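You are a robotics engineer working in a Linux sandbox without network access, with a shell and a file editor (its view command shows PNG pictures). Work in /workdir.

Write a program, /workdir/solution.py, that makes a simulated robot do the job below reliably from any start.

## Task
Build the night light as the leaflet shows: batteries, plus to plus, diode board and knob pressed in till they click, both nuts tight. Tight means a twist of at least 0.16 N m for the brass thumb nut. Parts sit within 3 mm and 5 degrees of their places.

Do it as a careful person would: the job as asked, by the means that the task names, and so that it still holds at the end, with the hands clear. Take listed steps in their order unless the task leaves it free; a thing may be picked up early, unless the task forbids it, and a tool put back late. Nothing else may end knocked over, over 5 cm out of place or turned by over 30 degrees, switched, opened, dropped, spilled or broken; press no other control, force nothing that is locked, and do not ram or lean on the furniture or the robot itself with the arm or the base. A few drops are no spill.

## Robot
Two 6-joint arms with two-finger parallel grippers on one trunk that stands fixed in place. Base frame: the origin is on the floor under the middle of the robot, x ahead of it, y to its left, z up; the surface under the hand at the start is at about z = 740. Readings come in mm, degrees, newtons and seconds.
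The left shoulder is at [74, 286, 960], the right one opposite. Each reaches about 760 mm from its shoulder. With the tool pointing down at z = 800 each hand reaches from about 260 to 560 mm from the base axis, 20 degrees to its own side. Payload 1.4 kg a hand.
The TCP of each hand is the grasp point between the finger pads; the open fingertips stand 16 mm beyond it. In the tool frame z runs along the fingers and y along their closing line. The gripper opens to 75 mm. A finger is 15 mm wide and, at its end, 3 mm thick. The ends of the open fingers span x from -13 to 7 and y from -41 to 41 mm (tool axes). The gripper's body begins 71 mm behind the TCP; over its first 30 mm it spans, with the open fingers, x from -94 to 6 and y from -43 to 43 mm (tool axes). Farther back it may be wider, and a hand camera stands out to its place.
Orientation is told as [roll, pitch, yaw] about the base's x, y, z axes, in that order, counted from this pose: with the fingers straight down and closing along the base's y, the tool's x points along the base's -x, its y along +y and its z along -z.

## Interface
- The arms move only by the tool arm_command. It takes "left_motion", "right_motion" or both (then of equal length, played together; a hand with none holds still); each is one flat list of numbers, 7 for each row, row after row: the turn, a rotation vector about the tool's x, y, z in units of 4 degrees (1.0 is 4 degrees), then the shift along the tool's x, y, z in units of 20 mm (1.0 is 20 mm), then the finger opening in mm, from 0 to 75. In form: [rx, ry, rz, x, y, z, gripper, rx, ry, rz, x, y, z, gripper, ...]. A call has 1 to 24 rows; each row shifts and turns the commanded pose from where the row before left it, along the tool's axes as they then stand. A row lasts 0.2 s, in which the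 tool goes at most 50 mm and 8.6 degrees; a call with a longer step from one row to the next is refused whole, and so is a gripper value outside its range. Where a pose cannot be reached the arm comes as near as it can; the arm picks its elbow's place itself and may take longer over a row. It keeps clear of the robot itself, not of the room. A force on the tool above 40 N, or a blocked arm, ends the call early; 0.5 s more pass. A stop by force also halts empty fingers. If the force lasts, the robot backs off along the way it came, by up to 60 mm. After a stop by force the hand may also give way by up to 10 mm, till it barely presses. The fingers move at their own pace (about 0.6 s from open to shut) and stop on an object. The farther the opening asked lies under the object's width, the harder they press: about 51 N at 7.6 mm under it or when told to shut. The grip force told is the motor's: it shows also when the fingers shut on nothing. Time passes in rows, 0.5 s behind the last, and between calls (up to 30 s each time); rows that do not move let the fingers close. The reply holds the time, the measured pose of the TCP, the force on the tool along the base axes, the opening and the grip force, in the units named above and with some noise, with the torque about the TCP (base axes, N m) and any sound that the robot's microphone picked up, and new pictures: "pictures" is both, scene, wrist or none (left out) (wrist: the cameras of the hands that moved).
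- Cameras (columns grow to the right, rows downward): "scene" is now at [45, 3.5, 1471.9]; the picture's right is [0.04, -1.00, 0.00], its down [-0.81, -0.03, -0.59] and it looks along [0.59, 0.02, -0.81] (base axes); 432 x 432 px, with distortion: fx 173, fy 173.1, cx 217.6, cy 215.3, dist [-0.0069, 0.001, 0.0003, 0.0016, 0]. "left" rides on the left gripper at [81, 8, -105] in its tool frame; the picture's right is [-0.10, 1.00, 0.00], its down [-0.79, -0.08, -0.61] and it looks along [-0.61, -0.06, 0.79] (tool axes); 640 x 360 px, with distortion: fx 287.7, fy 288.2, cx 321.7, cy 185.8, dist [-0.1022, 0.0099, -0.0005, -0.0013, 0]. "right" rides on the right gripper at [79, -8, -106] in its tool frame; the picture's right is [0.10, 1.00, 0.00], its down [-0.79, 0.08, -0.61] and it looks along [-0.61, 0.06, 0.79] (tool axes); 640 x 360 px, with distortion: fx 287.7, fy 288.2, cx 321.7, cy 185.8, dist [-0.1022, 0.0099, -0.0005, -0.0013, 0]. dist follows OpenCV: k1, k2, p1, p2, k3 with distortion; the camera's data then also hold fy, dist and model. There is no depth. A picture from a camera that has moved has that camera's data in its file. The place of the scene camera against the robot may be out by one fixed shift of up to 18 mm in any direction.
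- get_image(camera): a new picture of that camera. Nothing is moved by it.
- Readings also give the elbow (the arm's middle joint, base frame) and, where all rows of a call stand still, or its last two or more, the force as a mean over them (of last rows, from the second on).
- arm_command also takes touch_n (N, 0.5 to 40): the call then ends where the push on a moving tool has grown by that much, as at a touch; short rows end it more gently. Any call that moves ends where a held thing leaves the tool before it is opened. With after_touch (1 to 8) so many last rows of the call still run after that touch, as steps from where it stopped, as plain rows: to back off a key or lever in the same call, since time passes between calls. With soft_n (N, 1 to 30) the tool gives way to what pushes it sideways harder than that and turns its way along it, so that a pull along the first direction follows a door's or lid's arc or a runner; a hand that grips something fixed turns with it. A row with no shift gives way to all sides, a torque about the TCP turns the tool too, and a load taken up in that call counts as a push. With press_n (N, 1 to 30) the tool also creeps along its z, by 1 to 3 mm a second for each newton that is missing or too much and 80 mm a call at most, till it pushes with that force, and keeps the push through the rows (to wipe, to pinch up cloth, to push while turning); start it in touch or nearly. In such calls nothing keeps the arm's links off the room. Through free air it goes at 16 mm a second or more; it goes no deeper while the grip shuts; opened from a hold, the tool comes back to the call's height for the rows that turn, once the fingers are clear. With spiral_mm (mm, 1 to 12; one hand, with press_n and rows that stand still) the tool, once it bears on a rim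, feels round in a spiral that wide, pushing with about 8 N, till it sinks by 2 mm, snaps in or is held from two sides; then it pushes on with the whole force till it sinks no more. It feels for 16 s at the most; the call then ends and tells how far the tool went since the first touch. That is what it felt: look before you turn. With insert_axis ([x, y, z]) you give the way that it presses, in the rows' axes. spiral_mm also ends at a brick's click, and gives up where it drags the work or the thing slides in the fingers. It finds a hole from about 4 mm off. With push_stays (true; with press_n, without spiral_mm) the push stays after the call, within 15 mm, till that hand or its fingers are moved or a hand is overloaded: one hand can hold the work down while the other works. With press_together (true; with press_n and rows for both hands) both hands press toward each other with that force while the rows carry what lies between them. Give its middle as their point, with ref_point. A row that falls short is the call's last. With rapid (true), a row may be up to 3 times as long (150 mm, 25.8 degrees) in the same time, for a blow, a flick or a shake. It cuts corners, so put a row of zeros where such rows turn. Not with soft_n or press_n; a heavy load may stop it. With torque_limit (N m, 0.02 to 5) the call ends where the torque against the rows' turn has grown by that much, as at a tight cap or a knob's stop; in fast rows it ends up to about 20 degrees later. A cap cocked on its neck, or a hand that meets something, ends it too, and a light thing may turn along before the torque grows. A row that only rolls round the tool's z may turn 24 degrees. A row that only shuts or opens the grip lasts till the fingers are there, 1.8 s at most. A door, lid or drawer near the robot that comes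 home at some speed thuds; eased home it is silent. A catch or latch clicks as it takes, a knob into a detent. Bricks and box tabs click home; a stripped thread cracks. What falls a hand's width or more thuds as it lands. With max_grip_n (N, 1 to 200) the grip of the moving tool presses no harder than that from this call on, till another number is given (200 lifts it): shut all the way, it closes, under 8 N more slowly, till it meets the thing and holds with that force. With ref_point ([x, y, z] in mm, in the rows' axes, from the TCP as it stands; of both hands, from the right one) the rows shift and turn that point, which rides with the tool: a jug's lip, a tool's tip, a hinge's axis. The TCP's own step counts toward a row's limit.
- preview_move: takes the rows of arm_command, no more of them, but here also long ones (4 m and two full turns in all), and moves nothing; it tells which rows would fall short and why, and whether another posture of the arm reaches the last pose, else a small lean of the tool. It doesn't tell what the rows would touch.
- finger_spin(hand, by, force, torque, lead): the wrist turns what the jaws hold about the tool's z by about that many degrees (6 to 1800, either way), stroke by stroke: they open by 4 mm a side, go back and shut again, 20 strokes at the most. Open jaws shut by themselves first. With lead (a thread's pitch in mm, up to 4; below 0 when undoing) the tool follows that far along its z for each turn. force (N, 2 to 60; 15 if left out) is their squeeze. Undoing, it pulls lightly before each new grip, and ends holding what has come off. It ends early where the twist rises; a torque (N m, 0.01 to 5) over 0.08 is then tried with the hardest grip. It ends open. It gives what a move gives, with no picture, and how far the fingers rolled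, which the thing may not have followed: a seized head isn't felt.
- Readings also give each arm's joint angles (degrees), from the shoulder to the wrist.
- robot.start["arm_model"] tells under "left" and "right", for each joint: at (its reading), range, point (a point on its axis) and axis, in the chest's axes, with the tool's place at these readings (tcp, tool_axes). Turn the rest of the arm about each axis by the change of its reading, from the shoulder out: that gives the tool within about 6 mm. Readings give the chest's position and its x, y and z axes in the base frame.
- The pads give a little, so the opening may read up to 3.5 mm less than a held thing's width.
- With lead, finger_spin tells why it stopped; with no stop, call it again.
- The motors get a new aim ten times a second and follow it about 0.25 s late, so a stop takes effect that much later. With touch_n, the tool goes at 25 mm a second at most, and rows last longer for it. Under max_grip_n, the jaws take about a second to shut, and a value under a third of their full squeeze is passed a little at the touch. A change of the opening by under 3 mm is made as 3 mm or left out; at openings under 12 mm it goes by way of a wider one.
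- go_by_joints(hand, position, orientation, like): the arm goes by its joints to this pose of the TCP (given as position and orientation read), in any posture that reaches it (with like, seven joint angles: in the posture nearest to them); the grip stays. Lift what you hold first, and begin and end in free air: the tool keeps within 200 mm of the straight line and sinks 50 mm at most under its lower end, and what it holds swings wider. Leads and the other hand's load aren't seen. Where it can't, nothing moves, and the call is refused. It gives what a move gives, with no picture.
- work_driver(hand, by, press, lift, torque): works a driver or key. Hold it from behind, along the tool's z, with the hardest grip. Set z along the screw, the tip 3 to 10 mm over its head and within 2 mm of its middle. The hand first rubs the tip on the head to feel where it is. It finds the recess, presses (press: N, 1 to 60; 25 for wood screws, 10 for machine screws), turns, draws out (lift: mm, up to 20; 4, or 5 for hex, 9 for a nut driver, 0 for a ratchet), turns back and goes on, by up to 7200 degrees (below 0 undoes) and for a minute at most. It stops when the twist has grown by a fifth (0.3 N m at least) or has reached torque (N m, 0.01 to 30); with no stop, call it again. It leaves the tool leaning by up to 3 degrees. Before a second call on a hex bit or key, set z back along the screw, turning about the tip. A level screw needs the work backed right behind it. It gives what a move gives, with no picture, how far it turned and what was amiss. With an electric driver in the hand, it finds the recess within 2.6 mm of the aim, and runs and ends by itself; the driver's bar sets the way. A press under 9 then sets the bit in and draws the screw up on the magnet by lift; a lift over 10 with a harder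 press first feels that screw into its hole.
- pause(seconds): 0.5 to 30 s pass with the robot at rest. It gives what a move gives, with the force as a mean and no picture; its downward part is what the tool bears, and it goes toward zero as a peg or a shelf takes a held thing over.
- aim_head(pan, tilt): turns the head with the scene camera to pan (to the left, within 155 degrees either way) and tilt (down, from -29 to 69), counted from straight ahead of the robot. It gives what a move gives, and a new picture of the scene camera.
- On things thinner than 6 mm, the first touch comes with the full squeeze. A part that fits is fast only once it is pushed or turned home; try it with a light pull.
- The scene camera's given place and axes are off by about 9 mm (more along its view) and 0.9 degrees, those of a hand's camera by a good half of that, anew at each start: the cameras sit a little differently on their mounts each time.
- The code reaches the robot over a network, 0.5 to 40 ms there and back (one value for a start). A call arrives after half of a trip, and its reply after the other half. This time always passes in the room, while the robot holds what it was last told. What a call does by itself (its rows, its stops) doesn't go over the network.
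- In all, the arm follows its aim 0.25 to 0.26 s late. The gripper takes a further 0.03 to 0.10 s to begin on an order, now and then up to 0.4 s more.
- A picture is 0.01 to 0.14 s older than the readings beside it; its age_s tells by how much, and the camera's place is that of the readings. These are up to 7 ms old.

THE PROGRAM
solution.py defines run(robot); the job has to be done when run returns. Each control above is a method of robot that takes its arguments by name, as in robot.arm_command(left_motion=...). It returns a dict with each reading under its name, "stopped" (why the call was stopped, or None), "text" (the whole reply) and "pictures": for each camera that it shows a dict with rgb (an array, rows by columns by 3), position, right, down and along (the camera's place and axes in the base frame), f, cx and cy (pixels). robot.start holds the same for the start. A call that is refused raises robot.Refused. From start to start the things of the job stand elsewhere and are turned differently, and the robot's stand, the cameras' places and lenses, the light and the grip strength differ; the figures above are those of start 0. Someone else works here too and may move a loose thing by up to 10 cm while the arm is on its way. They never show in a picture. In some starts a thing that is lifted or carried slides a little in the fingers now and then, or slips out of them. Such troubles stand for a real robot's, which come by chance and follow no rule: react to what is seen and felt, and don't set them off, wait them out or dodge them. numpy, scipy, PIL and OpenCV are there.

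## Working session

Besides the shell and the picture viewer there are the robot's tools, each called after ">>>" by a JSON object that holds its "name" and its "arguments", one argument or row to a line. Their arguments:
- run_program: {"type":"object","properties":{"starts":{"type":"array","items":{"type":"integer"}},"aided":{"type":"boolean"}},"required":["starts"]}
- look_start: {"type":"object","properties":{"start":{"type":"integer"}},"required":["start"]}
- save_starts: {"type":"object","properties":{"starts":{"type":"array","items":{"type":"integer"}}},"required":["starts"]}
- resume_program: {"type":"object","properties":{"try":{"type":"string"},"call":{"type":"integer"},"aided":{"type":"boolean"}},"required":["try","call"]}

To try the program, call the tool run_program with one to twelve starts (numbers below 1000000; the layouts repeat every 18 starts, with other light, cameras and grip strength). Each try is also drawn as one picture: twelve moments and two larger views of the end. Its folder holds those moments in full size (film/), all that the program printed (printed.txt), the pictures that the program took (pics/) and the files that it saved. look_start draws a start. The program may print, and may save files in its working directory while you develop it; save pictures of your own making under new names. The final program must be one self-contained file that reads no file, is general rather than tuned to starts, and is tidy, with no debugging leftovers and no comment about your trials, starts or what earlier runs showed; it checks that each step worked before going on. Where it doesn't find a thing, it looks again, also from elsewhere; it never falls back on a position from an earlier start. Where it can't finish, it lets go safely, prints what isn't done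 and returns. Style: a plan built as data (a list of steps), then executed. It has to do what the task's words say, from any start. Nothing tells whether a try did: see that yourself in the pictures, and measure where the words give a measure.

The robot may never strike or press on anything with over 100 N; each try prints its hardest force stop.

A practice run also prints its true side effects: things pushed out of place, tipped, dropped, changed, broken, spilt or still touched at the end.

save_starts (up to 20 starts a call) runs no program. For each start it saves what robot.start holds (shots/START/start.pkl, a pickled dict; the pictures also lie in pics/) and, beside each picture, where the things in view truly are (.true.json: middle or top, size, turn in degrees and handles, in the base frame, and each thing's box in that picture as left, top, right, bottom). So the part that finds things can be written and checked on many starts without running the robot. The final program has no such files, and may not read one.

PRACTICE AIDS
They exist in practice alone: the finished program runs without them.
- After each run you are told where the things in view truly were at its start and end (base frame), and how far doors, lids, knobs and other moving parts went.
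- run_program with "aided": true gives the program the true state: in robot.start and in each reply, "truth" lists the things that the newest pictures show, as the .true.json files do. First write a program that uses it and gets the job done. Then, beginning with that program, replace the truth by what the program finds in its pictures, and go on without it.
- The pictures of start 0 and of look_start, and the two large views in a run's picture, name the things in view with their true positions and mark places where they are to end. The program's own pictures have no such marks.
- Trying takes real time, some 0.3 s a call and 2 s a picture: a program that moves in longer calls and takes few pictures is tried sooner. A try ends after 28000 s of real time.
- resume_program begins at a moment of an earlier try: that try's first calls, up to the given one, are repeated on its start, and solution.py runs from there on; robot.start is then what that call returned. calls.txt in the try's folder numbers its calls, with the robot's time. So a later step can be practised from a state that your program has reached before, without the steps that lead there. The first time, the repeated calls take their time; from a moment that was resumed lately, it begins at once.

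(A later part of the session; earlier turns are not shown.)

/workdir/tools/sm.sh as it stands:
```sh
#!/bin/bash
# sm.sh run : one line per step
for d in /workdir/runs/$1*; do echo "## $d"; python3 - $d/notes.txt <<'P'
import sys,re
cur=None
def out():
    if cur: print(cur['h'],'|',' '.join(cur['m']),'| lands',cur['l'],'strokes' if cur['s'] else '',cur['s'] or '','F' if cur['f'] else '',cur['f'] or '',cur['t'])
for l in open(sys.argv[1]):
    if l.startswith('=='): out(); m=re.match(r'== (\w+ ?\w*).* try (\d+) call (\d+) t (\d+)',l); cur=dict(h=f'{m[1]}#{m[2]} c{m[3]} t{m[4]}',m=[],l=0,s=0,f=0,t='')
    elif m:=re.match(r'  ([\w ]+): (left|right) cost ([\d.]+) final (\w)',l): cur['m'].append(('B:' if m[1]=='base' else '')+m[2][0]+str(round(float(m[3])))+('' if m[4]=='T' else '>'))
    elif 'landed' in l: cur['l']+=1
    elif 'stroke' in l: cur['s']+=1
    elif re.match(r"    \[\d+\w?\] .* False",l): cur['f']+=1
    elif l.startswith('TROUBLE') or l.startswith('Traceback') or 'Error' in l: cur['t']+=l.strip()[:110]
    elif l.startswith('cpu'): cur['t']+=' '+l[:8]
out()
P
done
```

>>> {"name": "run_program", "arguments": {
  "starts": [91,95,98,101,104,143,105,106,96,100,103,94],
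  "aided": true
}}

```text
start 91: the program ran to its end; ended at 1017 s after 649 calls; force stops 0; side effects: none; picture: runs/038_start91/film.png
truly, at the start (base frame, mm): night light base middle [386.0, 109.0, 769.0], turned 157.0 degrees; walnut frame middle [364.0, 348.0, 759.0], turned 107.0 degrees; white acrylic frame middle [553.0, 425.0, 761.0], turned -87.0 degrees; slotted top plate middle [463.0, 421.0, 761.0], turned -87.0 degrees; orange acrylic pane middle [473.0, -129.0, 775.0], turned -90.0 degrees; green acrylic pane middle [548.0, -257.0, 793.0], turned -90.0 degrees; blue acrylic pane middle [548.0, -129.0, 810.0], turned -90.0 degrees; diode board middle [304.0, -331.0, 749.0], turned 52.0 degrees; dimmer knob middle [313.0, -119.0, 750.0], turned 128.0 degrees; blue battery middle [399.0, -176.0, 753.0], turned 81.0 degrees; blue battery middle [319.0, -160.0, 752.0], turned 176.0 degrees; brass thumb nut middle [440.0, -238.0, 753.0], turned 67.0 degrees; brass thumb nut middle [430.0, -345.0, 747.0], turned -12.0 degrees; pane parts board middle [453.0, -195.0, 750.0], turned -90.0 degrees
truly, at the end (base frame, mm): night light base middle [402.0, 105.0, 769.0], turned -120.0 degrees; walnut frame middle [402.0, 106.0, 763.0], turned -120.0 degrees; white acrylic frame middle [402.0, 105.0, 773.0], turned 60.0 degrees; slotted top plate middle [402.0, 105.0, 783.0], turned -120.0 degrees; orange acrylic pane middle [368.0, 78.0, 799.0], turned -120.0 degrees; green acrylic pane middle [381.0, 71.0, 817.0], turned -121.0 degrees; blue acrylic pane middle [395.0, 62.0, 834.0], turned -120.0 degrees; diode board middle [382.0, 71.0, 763.0], turned 60.0 degrees; dimmer knob middle [414.0, 126.0, 797.0], turned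 11.0 degrees; brass thumb nut middle [454.0, 195.0, 795.0], turned 122.0 degrees; brass thumb nut middle [349.0, 15.0, 795.0], turned 44.0 degrees; frame parts board middle [463.0, 421.0, 748.0], turned -87.0 degrees; pane parts board middle [453.0, -195.0, 750.0], turned -90.0 degrees
The night light is built.

start 95: the program ran to its end; ended at 1273 s after 865 calls; force stops 0; side effects: none; picture: runs/038_start95/film.png
truly, at the start (base frame, mm): night light base middle [419.0, 187.0, 769.0], turned -60.0 degrees; walnut frame middle [293.0, 470.0, 761.0], turned -89.0 degrees; white acrylic frame middle [522.0, 517.0, 750.0], turned -115.0 degrees; slotted top plate middle [393.0, 527.0, 759.0], turned 94.0 degrees; orange acrylic pane middle [423.0, -79.0, 775.0], turned -90.0 degrees; green acrylic pane middle [498.0, -207.0, 793.0], turned -90.0 degrees; blue acrylic pane middle [498.0, -79.0, 810.0], turned -90.0 degrees; diode board middle [282.0, -300.0, 748.0], turned -26.0 degrees; dimmer knob middle [377.0, -13.0, 753.0], turned 64.0 degrees; blue battery middle [305.0, -110.0, 753.0], turned 177.0 degrees; blue battery middle [294.0, -20.0, 753.0], turned -84.0 degrees; brass thumb nut middle [378.0, -302.0, 747.0], turned -90.0 degrees; brass thumb nut middle [237.0, -168.0, 747.0], turned 46.0 degrees; frame parts board middle [383.0, 472.0, 748.0], turned -89.0 degrees; pane parts board middle [403.0, -145.0, 750.0], turned -90.0 degrees; night light leaflet middle [674.0, 116.0, 873.0], turned -95.0 degrees
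truly, at the end (base frame, mm): night light base middle [296.0, 147.0, 769.0], turned -90.0 degrees; walnut frame middle [295.0, 147.0, 763.0], turned 90.0 degrees; white acrylic frame middle [295.0, 147.0, 773.0], turned 90.0 degrees; slotted top plate middle [295.0, 147.0, 783.0], turned -90.0 degrees; orange acrylic pane middle [279.0, 107.0, 799.0], turned -90.0 degrees; green acrylic pane middle [295.0, 107.0, 817.0], turned -90.0 degrees; blue acrylic pane middle [311.0, 107.0, 834.0], turned -90.0 degrees; dimmer knob middle [295.0, 171.0, 797.0], turned -26.0 degrees; brass thumb nut middle [295.0, 251.0, 795.0], turned -24.0 degrees; brass thumb nut middle [296.0, 43.0, 795.0], turned 72.0 degrees; frame parts board middle [383.0, 472.0, 748.0], turned -89.0 degrees; pane parts board middle [403.0, -145.0, 750.0], turned -90.0 degrees
first nut: the nut does not find its way into its place
The night light is built.

start 98: the program ran to its end; ended at 983 s after 649 calls; force stops 0; side effects: none; picture: runs/038_start98/film.png
truly, at the start (base frame, mm): night light base middle [307.0, 125.0, 769.0], turned -167.0 degrees; walnut frame middle [234.0, 441.0, 761.0], turned 79.0 degrees; white acrylic frame middle [437.0, 393.0, 761.0], turned -104.0 degrees; slotted top plate middle [341.0, 408.0, 761.0], turned 73.0 degrees; orange acrylic pane middle [373.0, -179.0, 775.0], turned -90.0 degrees; green acrylic pane middle [448.0, -307.0, 793.0], turned -90.0 degrees; blue acrylic pane middle [448.0, -179.0, 810.0], turned -90.0 degrees; diode board middle [277.0, -399.0, 748.0], turned -2.0 degrees; dimmer knob middle [245.0, -227.0, 753.0], turned -84.0 degrees; blue battery middle [325.0, -74.0, 747.0], turned -176.0 degrees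; blue battery middle [237.0, -171.0, 753.0], turned -68.0 degrees; brass thumb nut middle [197.0, -262.0, 747.0], turned -99.0 degrees; brass thumb nut middle [514.0, -298.0, 747.0], turned -21.0 degrees; night light leaflet middle [628.0, -1.0, 873.0], turned -87.0 degrees; pane parts board middle [353.0, -245.0, 750.0], turned -90.0 degrees; frame parts board middle [349.0, 415.0, 748.0], turned -104.0 degrees
truly, at the end (base frame, mm): night light base middle [325.0, 99.0, 769.0], turned -120.0 degrees; walnut frame middle [325.0, 100.0, 763.0], turned 60.0 degrees; white acrylic frame middle [325.0, 99.0, 773.0], turned -121.0 degrees; slotted top plate middle [325.0, 100.0, 783.0], turned -120.0 degrees; orange acrylic pane middle [291.0, 73.0, 799.0], turned -120.0 degrees; green acrylic pane middle [305.0, 65.0, 817.0], turned -121.0 degrees; blue acrylic pane middle [318.0, 57.0, 834.0], turned -121.0 degrees; dimmer knob middle [337.0, 120.0, 797.0], turned 154.0 degrees; brass thumb nut middle [377.0, 189.0, 795.0], turned -15.0 degrees; brass thumb nut middle [272.0, 10.0, 795.0], turned -30.0 degrees; frame parts board middle [349.0, 415.0, 748.0], turned -104.0 degrees; pane parts board middle [353.0, -245.0, 750.0], turned -90.0 degrees
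The night light is built.

start 101: the program ran to its end; ended at 1336 s after 867 calls; force stops 0; side effects: none; picture: runs/038_start101/film.png
truly, at the start (base frame, mm): night light base middle [513.0, 44.0, 769.0], turned 175.0 degrees; walnut frame middle [409.0, 336.0, 761.0], turned -101.0 degrees; white acrylic frame middle [586.0, 303.0, 761.0], turned -101.0 degrees; slotted top plate middle [498.0, 319.0, 761.0], turned -101.0 degrees; orange acrylic pane middle [523.0, -229.0, 775.0], turned -90.0 degrees; green acrylic pane middle [598.0, -357.0, 793.0], turned -90.0 degrees; blue acrylic pane middle [598.0, -229.0, 810.0], turned -90.0 degrees; diode board middle [394.0, -396.0, 751.0], turned 93.0 degrees; dimmer knob middle [416.0, -302.0, 753.0], turned -163.0 degrees; blue battery middle [377.0, -269.0, 753.0], turned 177.0 degrees; blue battery middle [298.0, -217.0, 747.0], turned 102.0 degrees; brass thumb nut middle [338.0, -333.0, 747.0], turned 45.0 degrees; brass thumb nut middle [479.0, -424.0, 753.0], turned 147.0 degrees; pane parts board middle [503.0, -295.0, 750.0], turned -90.0 degrees; frame parts board middle [498.0, 319.0, 748.0], turned -101.0 degrees
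truly, at the end (base frame, mm): night light base middle [407.0, -4.0, 769.0], turned -62.0 degrees; walnut frame middle [407.0, -4.0, 763.0], turned 118.0 degrees; white acrylic frame middle [407.0, -3.0, 773.0], turned 118.0 degrees; slotted top plate middle [407.0, -4.0, 783.0], turned -62.0 degrees; orange acrylic pane middle [411.0, -47.0, 799.0], turned -62.0 degrees; green acrylic pane middle [425.0, -39.0, 817.0], turned -62.0 degrees; blue acrylic pane middle [439.0, -32.0, 834.0], turned -62.0 degrees; dimmer knob middle [396.0, 18.0, 797.0], turned 134.0 degrees; brass thumb nut middle [455.0, -96.0, 795.0], turned 146.0 degrees; brass thumb nut middle [359.0, 89.0, 795.0], turned 105.0 degrees; frame parts board middle [498.0, 319.0, 748.0], turned -101.0 degrees; pane parts board middle [466.0, -292.0, 750.0], turned -93.0 degrees
white frame: the white frame does not find its way into its place
The night light is built.

start 104: the program ran to its end; ended at 977 s after 625 calls; force stops 0; side effects: none; picture: runs/038_start104/film.png
truly, at the start (base frame, mm): night light base middle [417.0, 213.0, 769.0], turned -12.0 degrees; walnut frame middle [287.0, 554.0, 755.0], turned 90.0 degrees; white acrylic frame middle [497.0, 513.0, 761.0], turned 92.0 degrees; slotted top plate middle [400.0, 502.0, 761.0], turned -90.0 degrees; orange acrylic pane middle [423.0, -79.0, 775.0], turned -90.0 degrees; green acrylic pane middle [498.0, -207.0, 793.0], turned -90.0 degrees; blue acrylic pane middle [498.0, -79.0, 810.0], turned -90.0 degrees; diode board middle [264.0, -161.0, 750.0], turned 116.0 degrees; dimmer knob middle [388.0, -103.0, 753.0], turned -17.0 degrees; blue battery middle [382.0, -31.0, 753.0], turned -109.0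 degrees; blue battery middle [307.0, 0.0, 747.0], turned -175.0 degrees; brass thumb nut middle [322.0, -302.0, 747.0], turned 10.0 degrees; brass thumb nut middle [390.0, -171.0, 753.0], turned -73.0 degrees; pane parts board middle [403.0, -145.0, 750.0], turned -90.0 degrees; frame parts board middle [400.0, 502.0, 748.0], turned -90.0 degrees
truly, at the end (base frame, mm): night light base middle [343.0, 175.0, 769.0], turned -117.0 degrees; walnut frame middle [343.0, 175.0, 763.0], turned -117.0 degrees; white acrylic frame middle [343.0, 175.0, 773.0], turned 63.0 degrees; slotted top plate middle [343.0, 175.0, 783.0], turned -117.0 degrees; orange acrylic pane middle [310.0, 146.0, 799.0], turned -117.0 degrees; green acrylic pane middle [325.0, 139.0, 817.0], turned -117.0 degrees; blue acrylic pane middle [339.0, 132.0, 834.0], turned -117.0 degrees; diode board middle [325.0, 139.0, 763.0], turned -117.0 degrees; dimmer knob middle [354.0, 196.0, 797.0], turned -103.0 degrees; brass thumb nut middle [296.0, 83.0, 795.0], turned 83.0 degrees; brass thumb nut middle [391.0, 267.0, 795.0], turned -178.0 degrees; frame parts board middle [400.0, 502.0, 748.0], turned -90.0 degrees; pane parts board middle [403.0, -145.0, 750.0], turned -90.0 degrees
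The night light is built.

start 143: the program ran to its end; ended at 1096 s after 701 calls; force stops 0; side effects: none; picture: runs/038_start143/film.png
truly, at the start (base frame, mm): night light base middle [366.0, -11.0, 769.0], turned 167.0 degrees; walnut frame middle [306.0, 451.0, 755.0], turned -86.0 degrees; white acrylic frame middle [503.0, 332.0, 761.0], turned -97.0 degrees; slotted top plate middle [414.0, 343.0, 761.0], turned -97.0 degrees; orange acrylic pane middle [432.0, -261.0, 775.0], turned -87.0 degrees; green acrylic pane middle [514.0, -385.0, 793.0], turned -87.0 degrees; blue acrylic pane middle [507.0, -257.0, 810.0], turned -87.0 degrees; diode board middle [329.0, -362.0, 751.0], turned 81.0 degrees; dimmer knob middle [336.0, -151.0, 747.0], turned -100.0 degrees; blue battery middle [399.0, -223.0, 753.0], turned 101.0 degrees; blue battery middle [269.0, -157.0, 747.0], turned -148.0 degrees; brass thumb nut middle [233.0, -311.0, 747.0], turned 168.0 degrees; brass thumb nut middle [244.0, -435.0, 747.0], turned 56.0 degrees; frame parts board middle [414.0, 343.0, 748.0], turned -97.0 degrees; pane parts board middle [416.0, -328.0, 750.0], turned -87.0 degrees
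truly, at the end (base frame, mm): night light base middle [369.0, -28.0, 769.0], turned 118.0 degrees; walnut frame middle [370.0, -28.0, 763.0], turned 118.0 degrees; white acrylic frame middle [369.0, -28.0, 773.0], turned -61.0 degrees; slotted top plate middle [369.0, -28.0, 783.0], turned 119.0 degrees; orange acrylic pane middle [364.0, 15.0, 799.0], turned 118.0 degrees; green acrylic pane middle [350.0, 7.0, 817.0], turned 119.0 degrees; blue acrylic pane middle [336.0, 0.0, 834.0], turned 118.0 degrees; dimmer knob middle [381.0, -49.0, 797.0], turned 17.0 degrees; brass thumb nut middle [320.0, 63.0, 795.0], turned 3.0 degrees; brass thumb nut middle [419.0, -120.0, 795.0], turned -124.0 degrees; frame parts board middle [414.0, 343.0, 748.0], turned -97.0 degrees; pane parts board middle [416.0, -328.0, 750.0], turned -87.0 degrees
top plate: the left arm has stopped short: stopped in row 5 (left hand): the held thing left the tool; the commanded pose is now the measured one
The night light is built.

start 105: the program ran to its end; ended at 1142 s after 717 calls; force stops 0; side effects: none; picture: runs/038_start105/film.png
truly, at the start (base frame, mm): night light base middle [413.0, 6.0, 769.0], turned 96.0 degrees; walnut frame middle [334.0, 362.0, 759.0], turned 103.0 degrees; white acrylic frame middle [592.0, 453.0, 753.0], turned 88.0 degrees; slotted top plate middle [486.0, 353.0, 761.0], turned 93.0 degrees; orange acrylic pane middle [473.0, -229.0, 775.0], turned -90.0 degrees; green acrylic pane middle [548.0, -357.0, 793.0], turned -90.0 degrees; blue acrylic pane middle [548.0, -229.0, 810.0], turned -90.0 degrees; diode board middle [321.0, -424.0, 750.0], turned 121.0 degrees; dimmer knob middle [400.0, -274.0, 753.0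], turned 150.0 degrees; blue battery middle [442.0, -250.0, 753.0], turned -87.0 degrees; blue battery middle [353.0, -205.0, 753.0], turned -90.0 degrees; brass thumb nut middle [441.0, -428.0, 753.0], turned 62.0 degrees; pane parts board middle [453.0, -295.0, 750.0], turned -90.0 degrees; frame parts board middle [465.0, 367.0, 748.0], turned -89.0 degrees
truly, at the end (base frame, mm): night light base middle [402.0, -1.0, 769.0], turned -59.0 degrees; walnut frame middle [402.0, -1.0, 763.0], turned -59.0 degrees; white acrylic frame middle [402.0, 0.0, 773.0], turned -59.0 degrees; slotted top plate middle [402.0, 0.0, 783.0], turned -59.0 degrees; orange acrylic pane middle [409.0, -43.0, 799.0], turned -59.0 degrees; green acrylic pane middle [422.0, -35.0, 817.0], turned -59.0 degrees; blue acrylic pane middle [436.0, -26.0, 834.0], turned -59.0 degrees; dimmer knob middle [389.0, 20.0, 797.0], turned 90.0 degrees; brass thumb nut middle [348.0, 89.0, 795.0], turned 97.0 degrees; brass thumb nut middle [455.0, -90.0, 795.0], turned 161.0 degrees; frame parts board middle [465.0, 367.0, 748.0], turned -89.0 degrees; pane parts board middle [454.0, -295.0, 750.0], turned -90.0 degrees
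first battery, plus to plus: the right arm has stopped short: stopped in row 6 (right hand): the held thing left the tool; the commanded pose is now the measured one
second battery, plus to plus: the fingers have not closed on the battery
The night light is built.

start 106: the program ran to its end; ended at 1082 s after 677 calls; force stops 0; side effects: none; picture: runs/038_start106/film.png
truly, at the start (base frame, mm): night light base middle [460.0, 33.0, 769.0], turned 6.0 degrees; walnut frame middle [366.0, 319.0, 753.0], turned 97.0 degrees; white acrylic frame middle [634.0, 454.0, 753.0], turned 101.0 degrees; slotted top plate middle [485.0, 453.0, 759.0], turned -77.0 degrees; orange acrylic pane middle [523.0, -179.0, 775.0], turned -90.0 degrees; green acrylic pane middle [598.0, -307.0, 793.0], turned -90.0 degrees; blue acrylic pane middle [598.0, -179.0, 810.0], turned -90.0 degrees; diode board middle [386.0, -383.0, 751.0], turned 83.0 degrees; dimmer knob middle [419.0, -207.0, 753.0], turned 120.0 degrees; blue battery middle [453.0, -115.0, 753.0], turned -93.0 degrees; blue battery middle [389.0, -126.0, 753.0], turned -156.0 degrees; brass thumb nut middle [377.0, -284.0, 753.0], turned -58.0 degrees; brass thumb nut middle [462.0, -395.0, 747.0], turned 86.0 degrees; frame parts board middle [500.0, 398.0, 748.0], turned -87.0 degrees; pane parts board middle [503.0, -245.0, 750.0], turned -90.0 degrees
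truly, at the end (base frame, mm): night light base middle [369.0, 49.0, 769.0], turned -89.0 degrees; walnut frame middle [369.0, 49.0, 763.0], turned -89.0 degrees; white acrylic frame middle [369.0, 50.0, 773.0], turned 91.0 degrees; slotted top plate middle [369.0, 49.0, 783.0], turned -89.0 degrees; orange acrylic pane middle [353.0, 9.0, 799.0], turned -89.0 degrees; green acrylic pane middle [369.0, 9.0, 817.0], turned -89.0 degrees; blue acrylic pane middle [385.0, 9.0, 834.0], turned -89.0 degrees; dimmer knob middle [369.0, 73.0, 797.0], turned 31.0 degrees; brass thumb nut middle [371.0, -55.0, 795.0], turned 1.0 degrees; brass thumb nut middle [367.0, 153.0, 795.0], turned -101.0 degrees; frame parts board middle [500.0, 398.0, 748.0], turned -87.0 degrees; pane parts board middle [469.0, -242.0, 750.0], turned -93.0 degrees
first battery, plus to plus: the left arm has stopped short: stopped in row 6 (left hand): the held thing left the tool; the commanded pose is now the measured one
The night light is built.

start 96: the program ran to its end; ended at 1264 s after 742 calls; force stops 0; side effects: none; picture: runs/038_start96/film.png
truly, at the start (base frame, mm): night light base middle [447.0, 39.0, 769.0], turned 137.0 degrees; walnut frame middle [366.0, 334.0, 761.0], turned 80.0 degrees; white acrylic frame middle [587.0, 385.0, 758.0], turned -68.0 degrees; slotted top plate middle [477.0, 323.0, 761.0], turned -86.0 degrees; orange acrylic pane middle [523.0, -229.0, 775.0], turned -90.0 degrees; green acrylic pane middle [598.0, -357.0, 793.0], turned -90.0 degrees; blue acrylic pane middle [598.0, -229.0, 810.0], turned -90.0 degrees; diode board middle [354.0, -425.0, 749.0], turned 76.0 degrees; dimmer knob middle [552.0,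 -148.0, 747.0], turned -39.0 degrees; blue battery middle [337.0, -272.0, 747.0], turned -83.0 degrees; blue battery middle [405.0, -174.0, 753.0], turned 22.0 degrees; brass thumb nut middle [657.0, -334.0, 747.0], turned 159.0 degrees; pane parts board middle [503.0, -295.0, 750.0], turned -90.0 degrees; frame parts board middle [477.0, 323.0, 748.0], turned -86.0 degrees
truly, at the end (base frame, mm): night light base middle [411.0, 18.0, 769.0], turned 117.0 degrees; walnut frame middle [411.0, 18.0, 763.0], turned -63.0 degrees; white acrylic frame middle [411.0, 18.0, 773.0], turned -63.0 degrees; slotted top plate middle [410.0, 18.0, 783.0], turned 117.0 degrees; blue acrylic pane middle [378.0, 47.0, 834.0], turned 117.0 degrees; diode board middle [392.0, 54.0, 763.0], turned -63.0 degrees; dimmer knob middle [422.0, -3.0, 797.0], turned 136.0 degrees; brass thumb nut middle [458.0, -74.0, 795.0], turned -93.0 degrees; brass thumb nut middle [363.0, 111.0, 795.0], turned -127.0 degrees; frame parts board middle [477.0, 323.0, 748.0], turned -86.0 degrees; pane parts board middle [469.0, -290.0, 750.0], turned -93.0 degrees
first battery, plus to plus: the right arm has stopped short: stopped in row 7 (right hand): the held thing left the tool; the commanded pose is now the measured one
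knob: the knob has been moved
knob: the knob is not where it was
The night light is built.

start 100: the program ran to its end; ended at 1100 s after 691 calls; force stops 0; side effects: none; picture: runs/038_start100/film.png
truly, at the start (base frame, mm): night light base middle [507.0, 39.0, 769.0], turned 25.0 degrees; walnut frame middle [426.0, 285.0, 761.0], turned -89.0 degrees; white acrylic frame middle [606.0, 287.0, 761.0], turned -89.0 degrees; slotted top plate middle [516.0, 286.0, 761.0], turned -89.0 degrees; orange acrylic pane middle [523.0, -229.0, 775.0], turned -90.0 degrees; green acrylic pane middle [598.0, -357.0, 793.0], turned -90.0 degrees; blue acrylic pane middle [598.0, -229.0, 810.0], turned -90.0 degrees; diode board middle [367.0, -451.0, 745.0], turned 177.0 degrees; dimmer knob middle [366.0, -285.0, 751.0], turned 72.0 degrees; blue battery middle [491.0, -180.0, 753.0], turned -92.0 degrees; blue battery middle [400.0, -163.0, 753.0], turned -27.0 degrees; brass thumb nut middle [468.0, -340.0, 753.0], turned 90.0 degrees; brass thumb nut middle [384.0, -352.0, 753.0], turned 66.0 degrees; frame parts board middle [516.0, 286.0, 748.0], turned -89.0 degrees; pane parts board middle [503.0, -295.0, 750.0], turned -90.0 degrees
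truly, at the end (base frame, mm): night light base middle [421.0, 3.0, 769.0], turned -91.0 degrees; walnut frame middle [421.0, 3.0, 763.0], turned -91.0 degrees; white acrylic frame middle [421.0, 4.0, 773.0], turned 89.0 degrees; slotted top plate middle [421.0, 3.0, 783.0], turned -91.0 degrees; orange acrylic pane middle [405.0, -37.0, 799.0], turned -91.0 degrees; green acrylic pane middle [420.0, -37.0, 817.0], turned -91.0 degrees; blue acrylic pane middle [437.0, -37.0, 834.0], turned -91.0 degrees; dimmer knob middle [422.0, 27.0, 797.0], turned 9.0 degrees; brass thumb nut middle [420.0, -101.0, 795.0], turned -169.0 degrees; brass thumb nut middle [423.0, 107.0, 795.0], turned 84.0 degrees; pane parts board middle [470.0, -290.0, 750.0], turned -93.0 degrees; frame parts board middle [516.0, 286.0, 748.0], turned -89.0 degrees
second battery, plus to plus: the right arm does not reach that far
The night light is built.

start 103: the program ran to its end; ended at 1092 s after 691 calls; force stops 0; side effects: none; picture: runs/038_start103/film.png
truly, at the start (base frame, mm): night light base middle [453.0, -36.0, 769.0], turned -67.0 degrees; walnut frame middle [423.0, 274.0, 761.0], turned -83.0 degrees; white acrylic frame middle [602.0, 296.0, 761.0], turned -83.0 degrees; slotted top plate middle [505.0, 363.0, 760.0], turned 88.0 degrees; orange acrylic pane middle [523.0, -279.0, 775.0], turned -90.0 degrees; green acrylic pane middle [598.0, -407.0, 793.0], turned -90.0 degrees; blue acrylic pane middle [598.0, -279.0, 810.0], turned -90.0 degrees; diode board middle [347.0, -395.0, 749.0], turned -116.0 degrees; dimmer knob middle [487.0, -311.0, 753.0], turned 95.0 degrees; blue battery middle [448.0, -223.0, 753.0], turned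 -141.0 degrees; blue battery middle [384.0, -287.0, 753.0], turned 163.0 degrees; brass thumb nut middle [647.0, -409.0, 747.0], turned -84.0 degrees; brass thumb nut middle [475.0, -435.0, 753.0], turned -126.0 degrees; frame parts board middle [512.0, 285.0, 748.0], turned -83.0 degrees; pane parts board middle [503.0, -345.0, 750.0], turned -90.0 degrees
truly, at the end (base frame, mm): night light base middle [453.0, -38.0, 769.0], turned -67.0 degrees; walnut frame middle [453.0, -37.0, 763.0], turned -67.0 degrees; white acrylic frame middle [453.0, -38.0, 773.0], turned -67.0 degrees; slotted top plate middle [452.0, -38.0, 783.0], turned -67.0 degrees; orange acrylic pane middle [454.0, -81.0, 799.0], turned -67.0 degrees; green acrylic pane middle [468.0, -75.0, 817.0], turned -66.0 degrees; blue acrylic pane middle [483.0, -68.0, 834.0], turned -67.0 degrees; diode board middle [469.0, -75.0, 763.0], turned 113.0 degrees; dimmer knob middle [444.0, -16.0, 797.0], turned 28.0 degrees; brass thumb nut middle [412.0, 58.0, 795.0], turned 96.0 degrees; brass thumb nut middle [494.0, -133.0, 795.0], turned -23.0 degrees; pane parts board middle [466.0, -340.0, 750.0], turned -92.0 degrees; frame parts board middle [512.0, 285.0, 748.0], turned -83.0 degrees
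blue pane: the fingers do not come round the blue pane
The night light is built.

start 94: the program ran to its end; ended at 1298 s after 846 calls; force stops 0; side effects: none; picture: runs/038_start94/film.png
truly, at the start (base frame, mm): night light base middle [412.0, 143.0, 769.0], turned 155.0 degrees; walnut frame middle [326.0, 485.0, 760.0], turned -93.0 degrees; white acrylic frame middle [550.0, 528.0, 755.0], turned -84.0 degrees; slotted top plate middle [433.0, 468.0, 761.0], turned -93.0 degrees; orange acrylic pane middle [458.0, -134.0, 775.0], turned -84.0 degrees; green acrylic pane middle [547.0, -253.0, 793.0], turned -84.0 degrees; blue acrylic pane middle [533.0, -126.0, 810.0], turned -84.0 degrees; diode board middle [353.0, -315.0, 751.0], turned 92.0 degrees; dimmer knob middle [331.0, -175.0, 753.0], turned -175.0 degrees; blue battery middle [419.0, -190.0, 753.0], turned 91.0 degrees; blue battery middle [337.0, -123.0, 753.0], turned -84.0 degrees; brass thumb nut middle [357.0, -225.0, 753.0], turned -141.0 degrees; brass thumb nut middle [414.0, -263.0, 753.0], turned -62.0 degrees; frame parts board middle [433.0, 468.0, 748.0], turned -93.0 degrees; pane parts board middle [446.0, -202.0, 750.0], turned -84.0 degrees; night light leaflet middle [753.0, 93.0, 873.0], turned -87.0 degrees
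truly, at the end (base frame, mm): night light base middle [329.0, 70.0, 769.0], turned -91.0 degrees; walnut frame middle [329.0, 69.0, 763.0], turned 89.0 degrees; white acrylic frame middle [329.0, 70.0, 773.0], turned 89.0 degrees; slotted top plate middle [329.0, 70.0, 783.0], turned -91.0 degrees; orange acrylic pane middle [312.0, 30.0, 799.0], turned -91.0 degrees; green acrylic pane middle [328.0, 29.0, 817.0], turned -92.0 degrees; blue acrylic pane middle [344.0, 29.0, 834.0], turned -91.0 degrees; diode board middle [328.0, 30.0, 763.0], turned -91.0 degrees; dimmer knob middle [330.0, 94.0, 797.0], turned 95.0 degrees; brass thumb nut middle [331.0, 174.0, 795.0], turned -109.0 degrees; brass thumb nut middle [327.0, -34.0, 795.0], turned 86.0 degrees; frame parts board middle [433.0, 468.0, 748.0], turned -93.0 degrees; pane parts board middle [446.0, -202.0, 750.0], turned -84.0 degrees
first battery, plus to plus: the left arm has stopped short: stopped in row 7 (left hand): the held thing left the tool; the commanded pose is now the measured one
first nut: the nut does not find its way into its place
first nut: the left arm has stopped short: stopped in row 4 (left hand): the held thing left the tool; the commanded pose is now the measured one
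The night light is built.
```

```bash
cd /workdir && cp -r src src_038 && ls && wc -l src/*.py && cat tools/build.sh && tools/sm.sh 038 | head -80
```

```text
__pycache__
fits
pics
runs
shots
solution.py
src
src_032
src_034
src_035
src_037
src_038
start0
tools
view
   207 src/m1_geometry.py
   153 src/m2_shapes.py
   156 src/m3_parts.py
   453 src/m4_belief.py
   157 src/m5_arm.py
   320 src/m6_planner.py
   233 src/m7_search.py
   402 src/m8_job.py
   474 src/m9_plan.py
    70 src/z_debug.py
  2625 total
#!/bin/bash
# build.sh dev|final
cd /workdir
if [ "$1" = final ]; then cat src/m[1-9]*.py | grep -v '# dbg$' > solution.py; else cat src/m[1-9]*.py src/z_debug.py > solution.py; fi
python3 -m py_compile solution.py && wc -l solution.py
## /workdir/runs/038_start100
first battery#0 c0 t0 | r3 | lands 1     
second battery#0 c64 t140 | B:l2 r14> r3 | lands 0     TROUBLE call 112: the right arm does not reach that far
second battery#1 c112 t226 | l3 | lands 1     
diode board#0 c155 t285 | r1 | lands 1     
walnut frame#0 c194 t338 | l1 | lands 1     
white frame#0 c236 t401 | l17> l1 | lands 1     
top plate#0 c283 t473 | l2 | lands 1     
first nut#0 c319 t516 | r0 | lands 1 strokes 11   
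second nut#0 c416 t669 | r8> l0 | lands 1 strokes 11   
knob#0 c541 t876 | r0 | lands 1     
orange pane#0 c571 t920 | r0 | lands 1     
green pane#0 c603 t960 | r6> r4 | lands 1     
blue pane#0 c652 t1042 | r9 | lands 1      cpu 159.
## /workdir/runs/038_start101
first battery#0 c0 t0 | B:l1 r3 | lands 1     
second battery#0 c85 t182 | r3 | lands 1     
diode board#0 c109 t218 | B:r0 r0 | lands 1     
walnut frame#0 c157 t297 | l1 | lands 1     
white frame#0 c198 t360 | l2 | lands 3     TROUBLE call 295: the white frame does not find its way into its place
white frame#1 c295 t492 | l4 | lands 1     
top plate#0 c341 t546 | l4 | lands 1     
first nut#0 c380 t596 | r0 | lands 1 strokes 11   
second nut#0 c479 t756 | r8> l0 | lands 1 strokes 11   
knob#0 c602 t963 | r0 | lands 1     
orange pane#0 c641 t1015 | r0 | lands 1     
green pane#0 c676 t1054 | r7> r6 | lands 1     
blue pane#0 c727 t1138 | r8 | lands 4      cpu 169.
## /workdir/runs/038_start103
first battery#0 c0 t0 | r3 | lands 1     
second battery#0 c77 t149 | r3 | lands 1     
diode board#0 c112 t195 | r0 | lands 1     
walnut frame#0 c140 t241 | l2 | lands 1     
white frame#0 c187 t314 | l7 | lands 1     
top plate#0 c233 t387 | l2 | lands 1     
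first nut#0 c271 t438 | r0 | lands 1 strokes 12   
second nut#0 c386 t619 | r22> l0 | lands 1 strokes 11   
knob#0 c508 t828 | r2 | lands 1     
orange pane#0 c536 t868 | r0 | lands 1     
green pane#0 c570 t909 | r5> r2 | lands 1     
blue pane#0 c640 t1012 | r4 | lands 0     TROUBLE call 651: the fingers do not come round the blue pane
blue pane#1 c651 t1037 | r2 | lands 1      cpu 182.
## /workdir/runs/038_start104
first battery#0 c0 t0 | B:l0 l6 | lands 1     
second battery#0 c85 t172 | l13> l3 | lands 1     
diode board#0 c134 t240 | l3 | lands 1     
walnut frame#0 c168 t286 | l1 | lands 1     
white frame#0 c206 t342 | l1 | lands 1     
top plate#0 c234 t390 | l2 | lands 1     
first nut#0 c260 t427 | r0 | lands 1 strokes 12   
second nut#0 c382 t617 | r8> l0 | lands 1 strokes 11   
knob#0 c488 t798 | l2 | lands 1     
orange pane#0 c519 t839 | r2 | lands 1     
green pane#0 c547 t878 | r3 | lands 1     
blue pane#0 c585 t925 | r5 | lands 1      cpu 180.
## /workdir/runs/038_start105
first battery#0 c0 t0 | B:r0 | lands 0     TROUBLE call 45: the right arm has stopped short: stopped in row 6 (right hand): the held thing left the tool;
first battery#1 c45 t120 | r14> l3 | lands 1     
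second battery#0 c105 t228 | r6 | lands 0     TROUBLE call 113: the fingers have not closed on the battery
second battery#1 c113 t248 | B:r0 r3 | lands 1     
diode board#0 c169 t338 | r1 | lands 1     
walnut frame#0 c210 t395 | l1 | lands 1     
white frame#0 c248 t448 | l17> l1 | lands 1     
top plate#0 c295 t521 | l2 | lands 1     
first nut#0 c333 t572 | r0 | lands 1 strokes 11   
second nut#0 c426 t722 | r12> l0 | lands 1 strokes 11   
knob#0 c547 t919 | r0 | lands 1     
orange pane#0 c581 t967 | r0 | lands 1     
green pane#0 c610 t1000 | r3 | lands 1     
blue pane#0 c638 t1040 | r6 | lands 2      cpu 172.
## /workdir/runs/038_start106
first battery#0 c0 t0 | B:l1 | lands 0     TROUBLE call 50: the left arm has stopped short: stopped in row 6 (left hand): the held thing left the tool; t
first battery#1 c50 t130 | B:l0 r3 | lands 2     
second battery#0 c133 t246 | r3 | lands 1     
diode board#0 c158 t280 | r0 | lands 1     
walnut frame#0 c192 t327 | l3 | lands 1     
white frame#0 c228 t382 | l22> l1 | lands 1     
top plate#0 c270 t450 | l2 | lands 1     
first nut#0 c295 t487 | r0 | lands 1 strokes 11   
second nut#0 c387 t642 | r8> l0 | lands 1 strokes 11   
```

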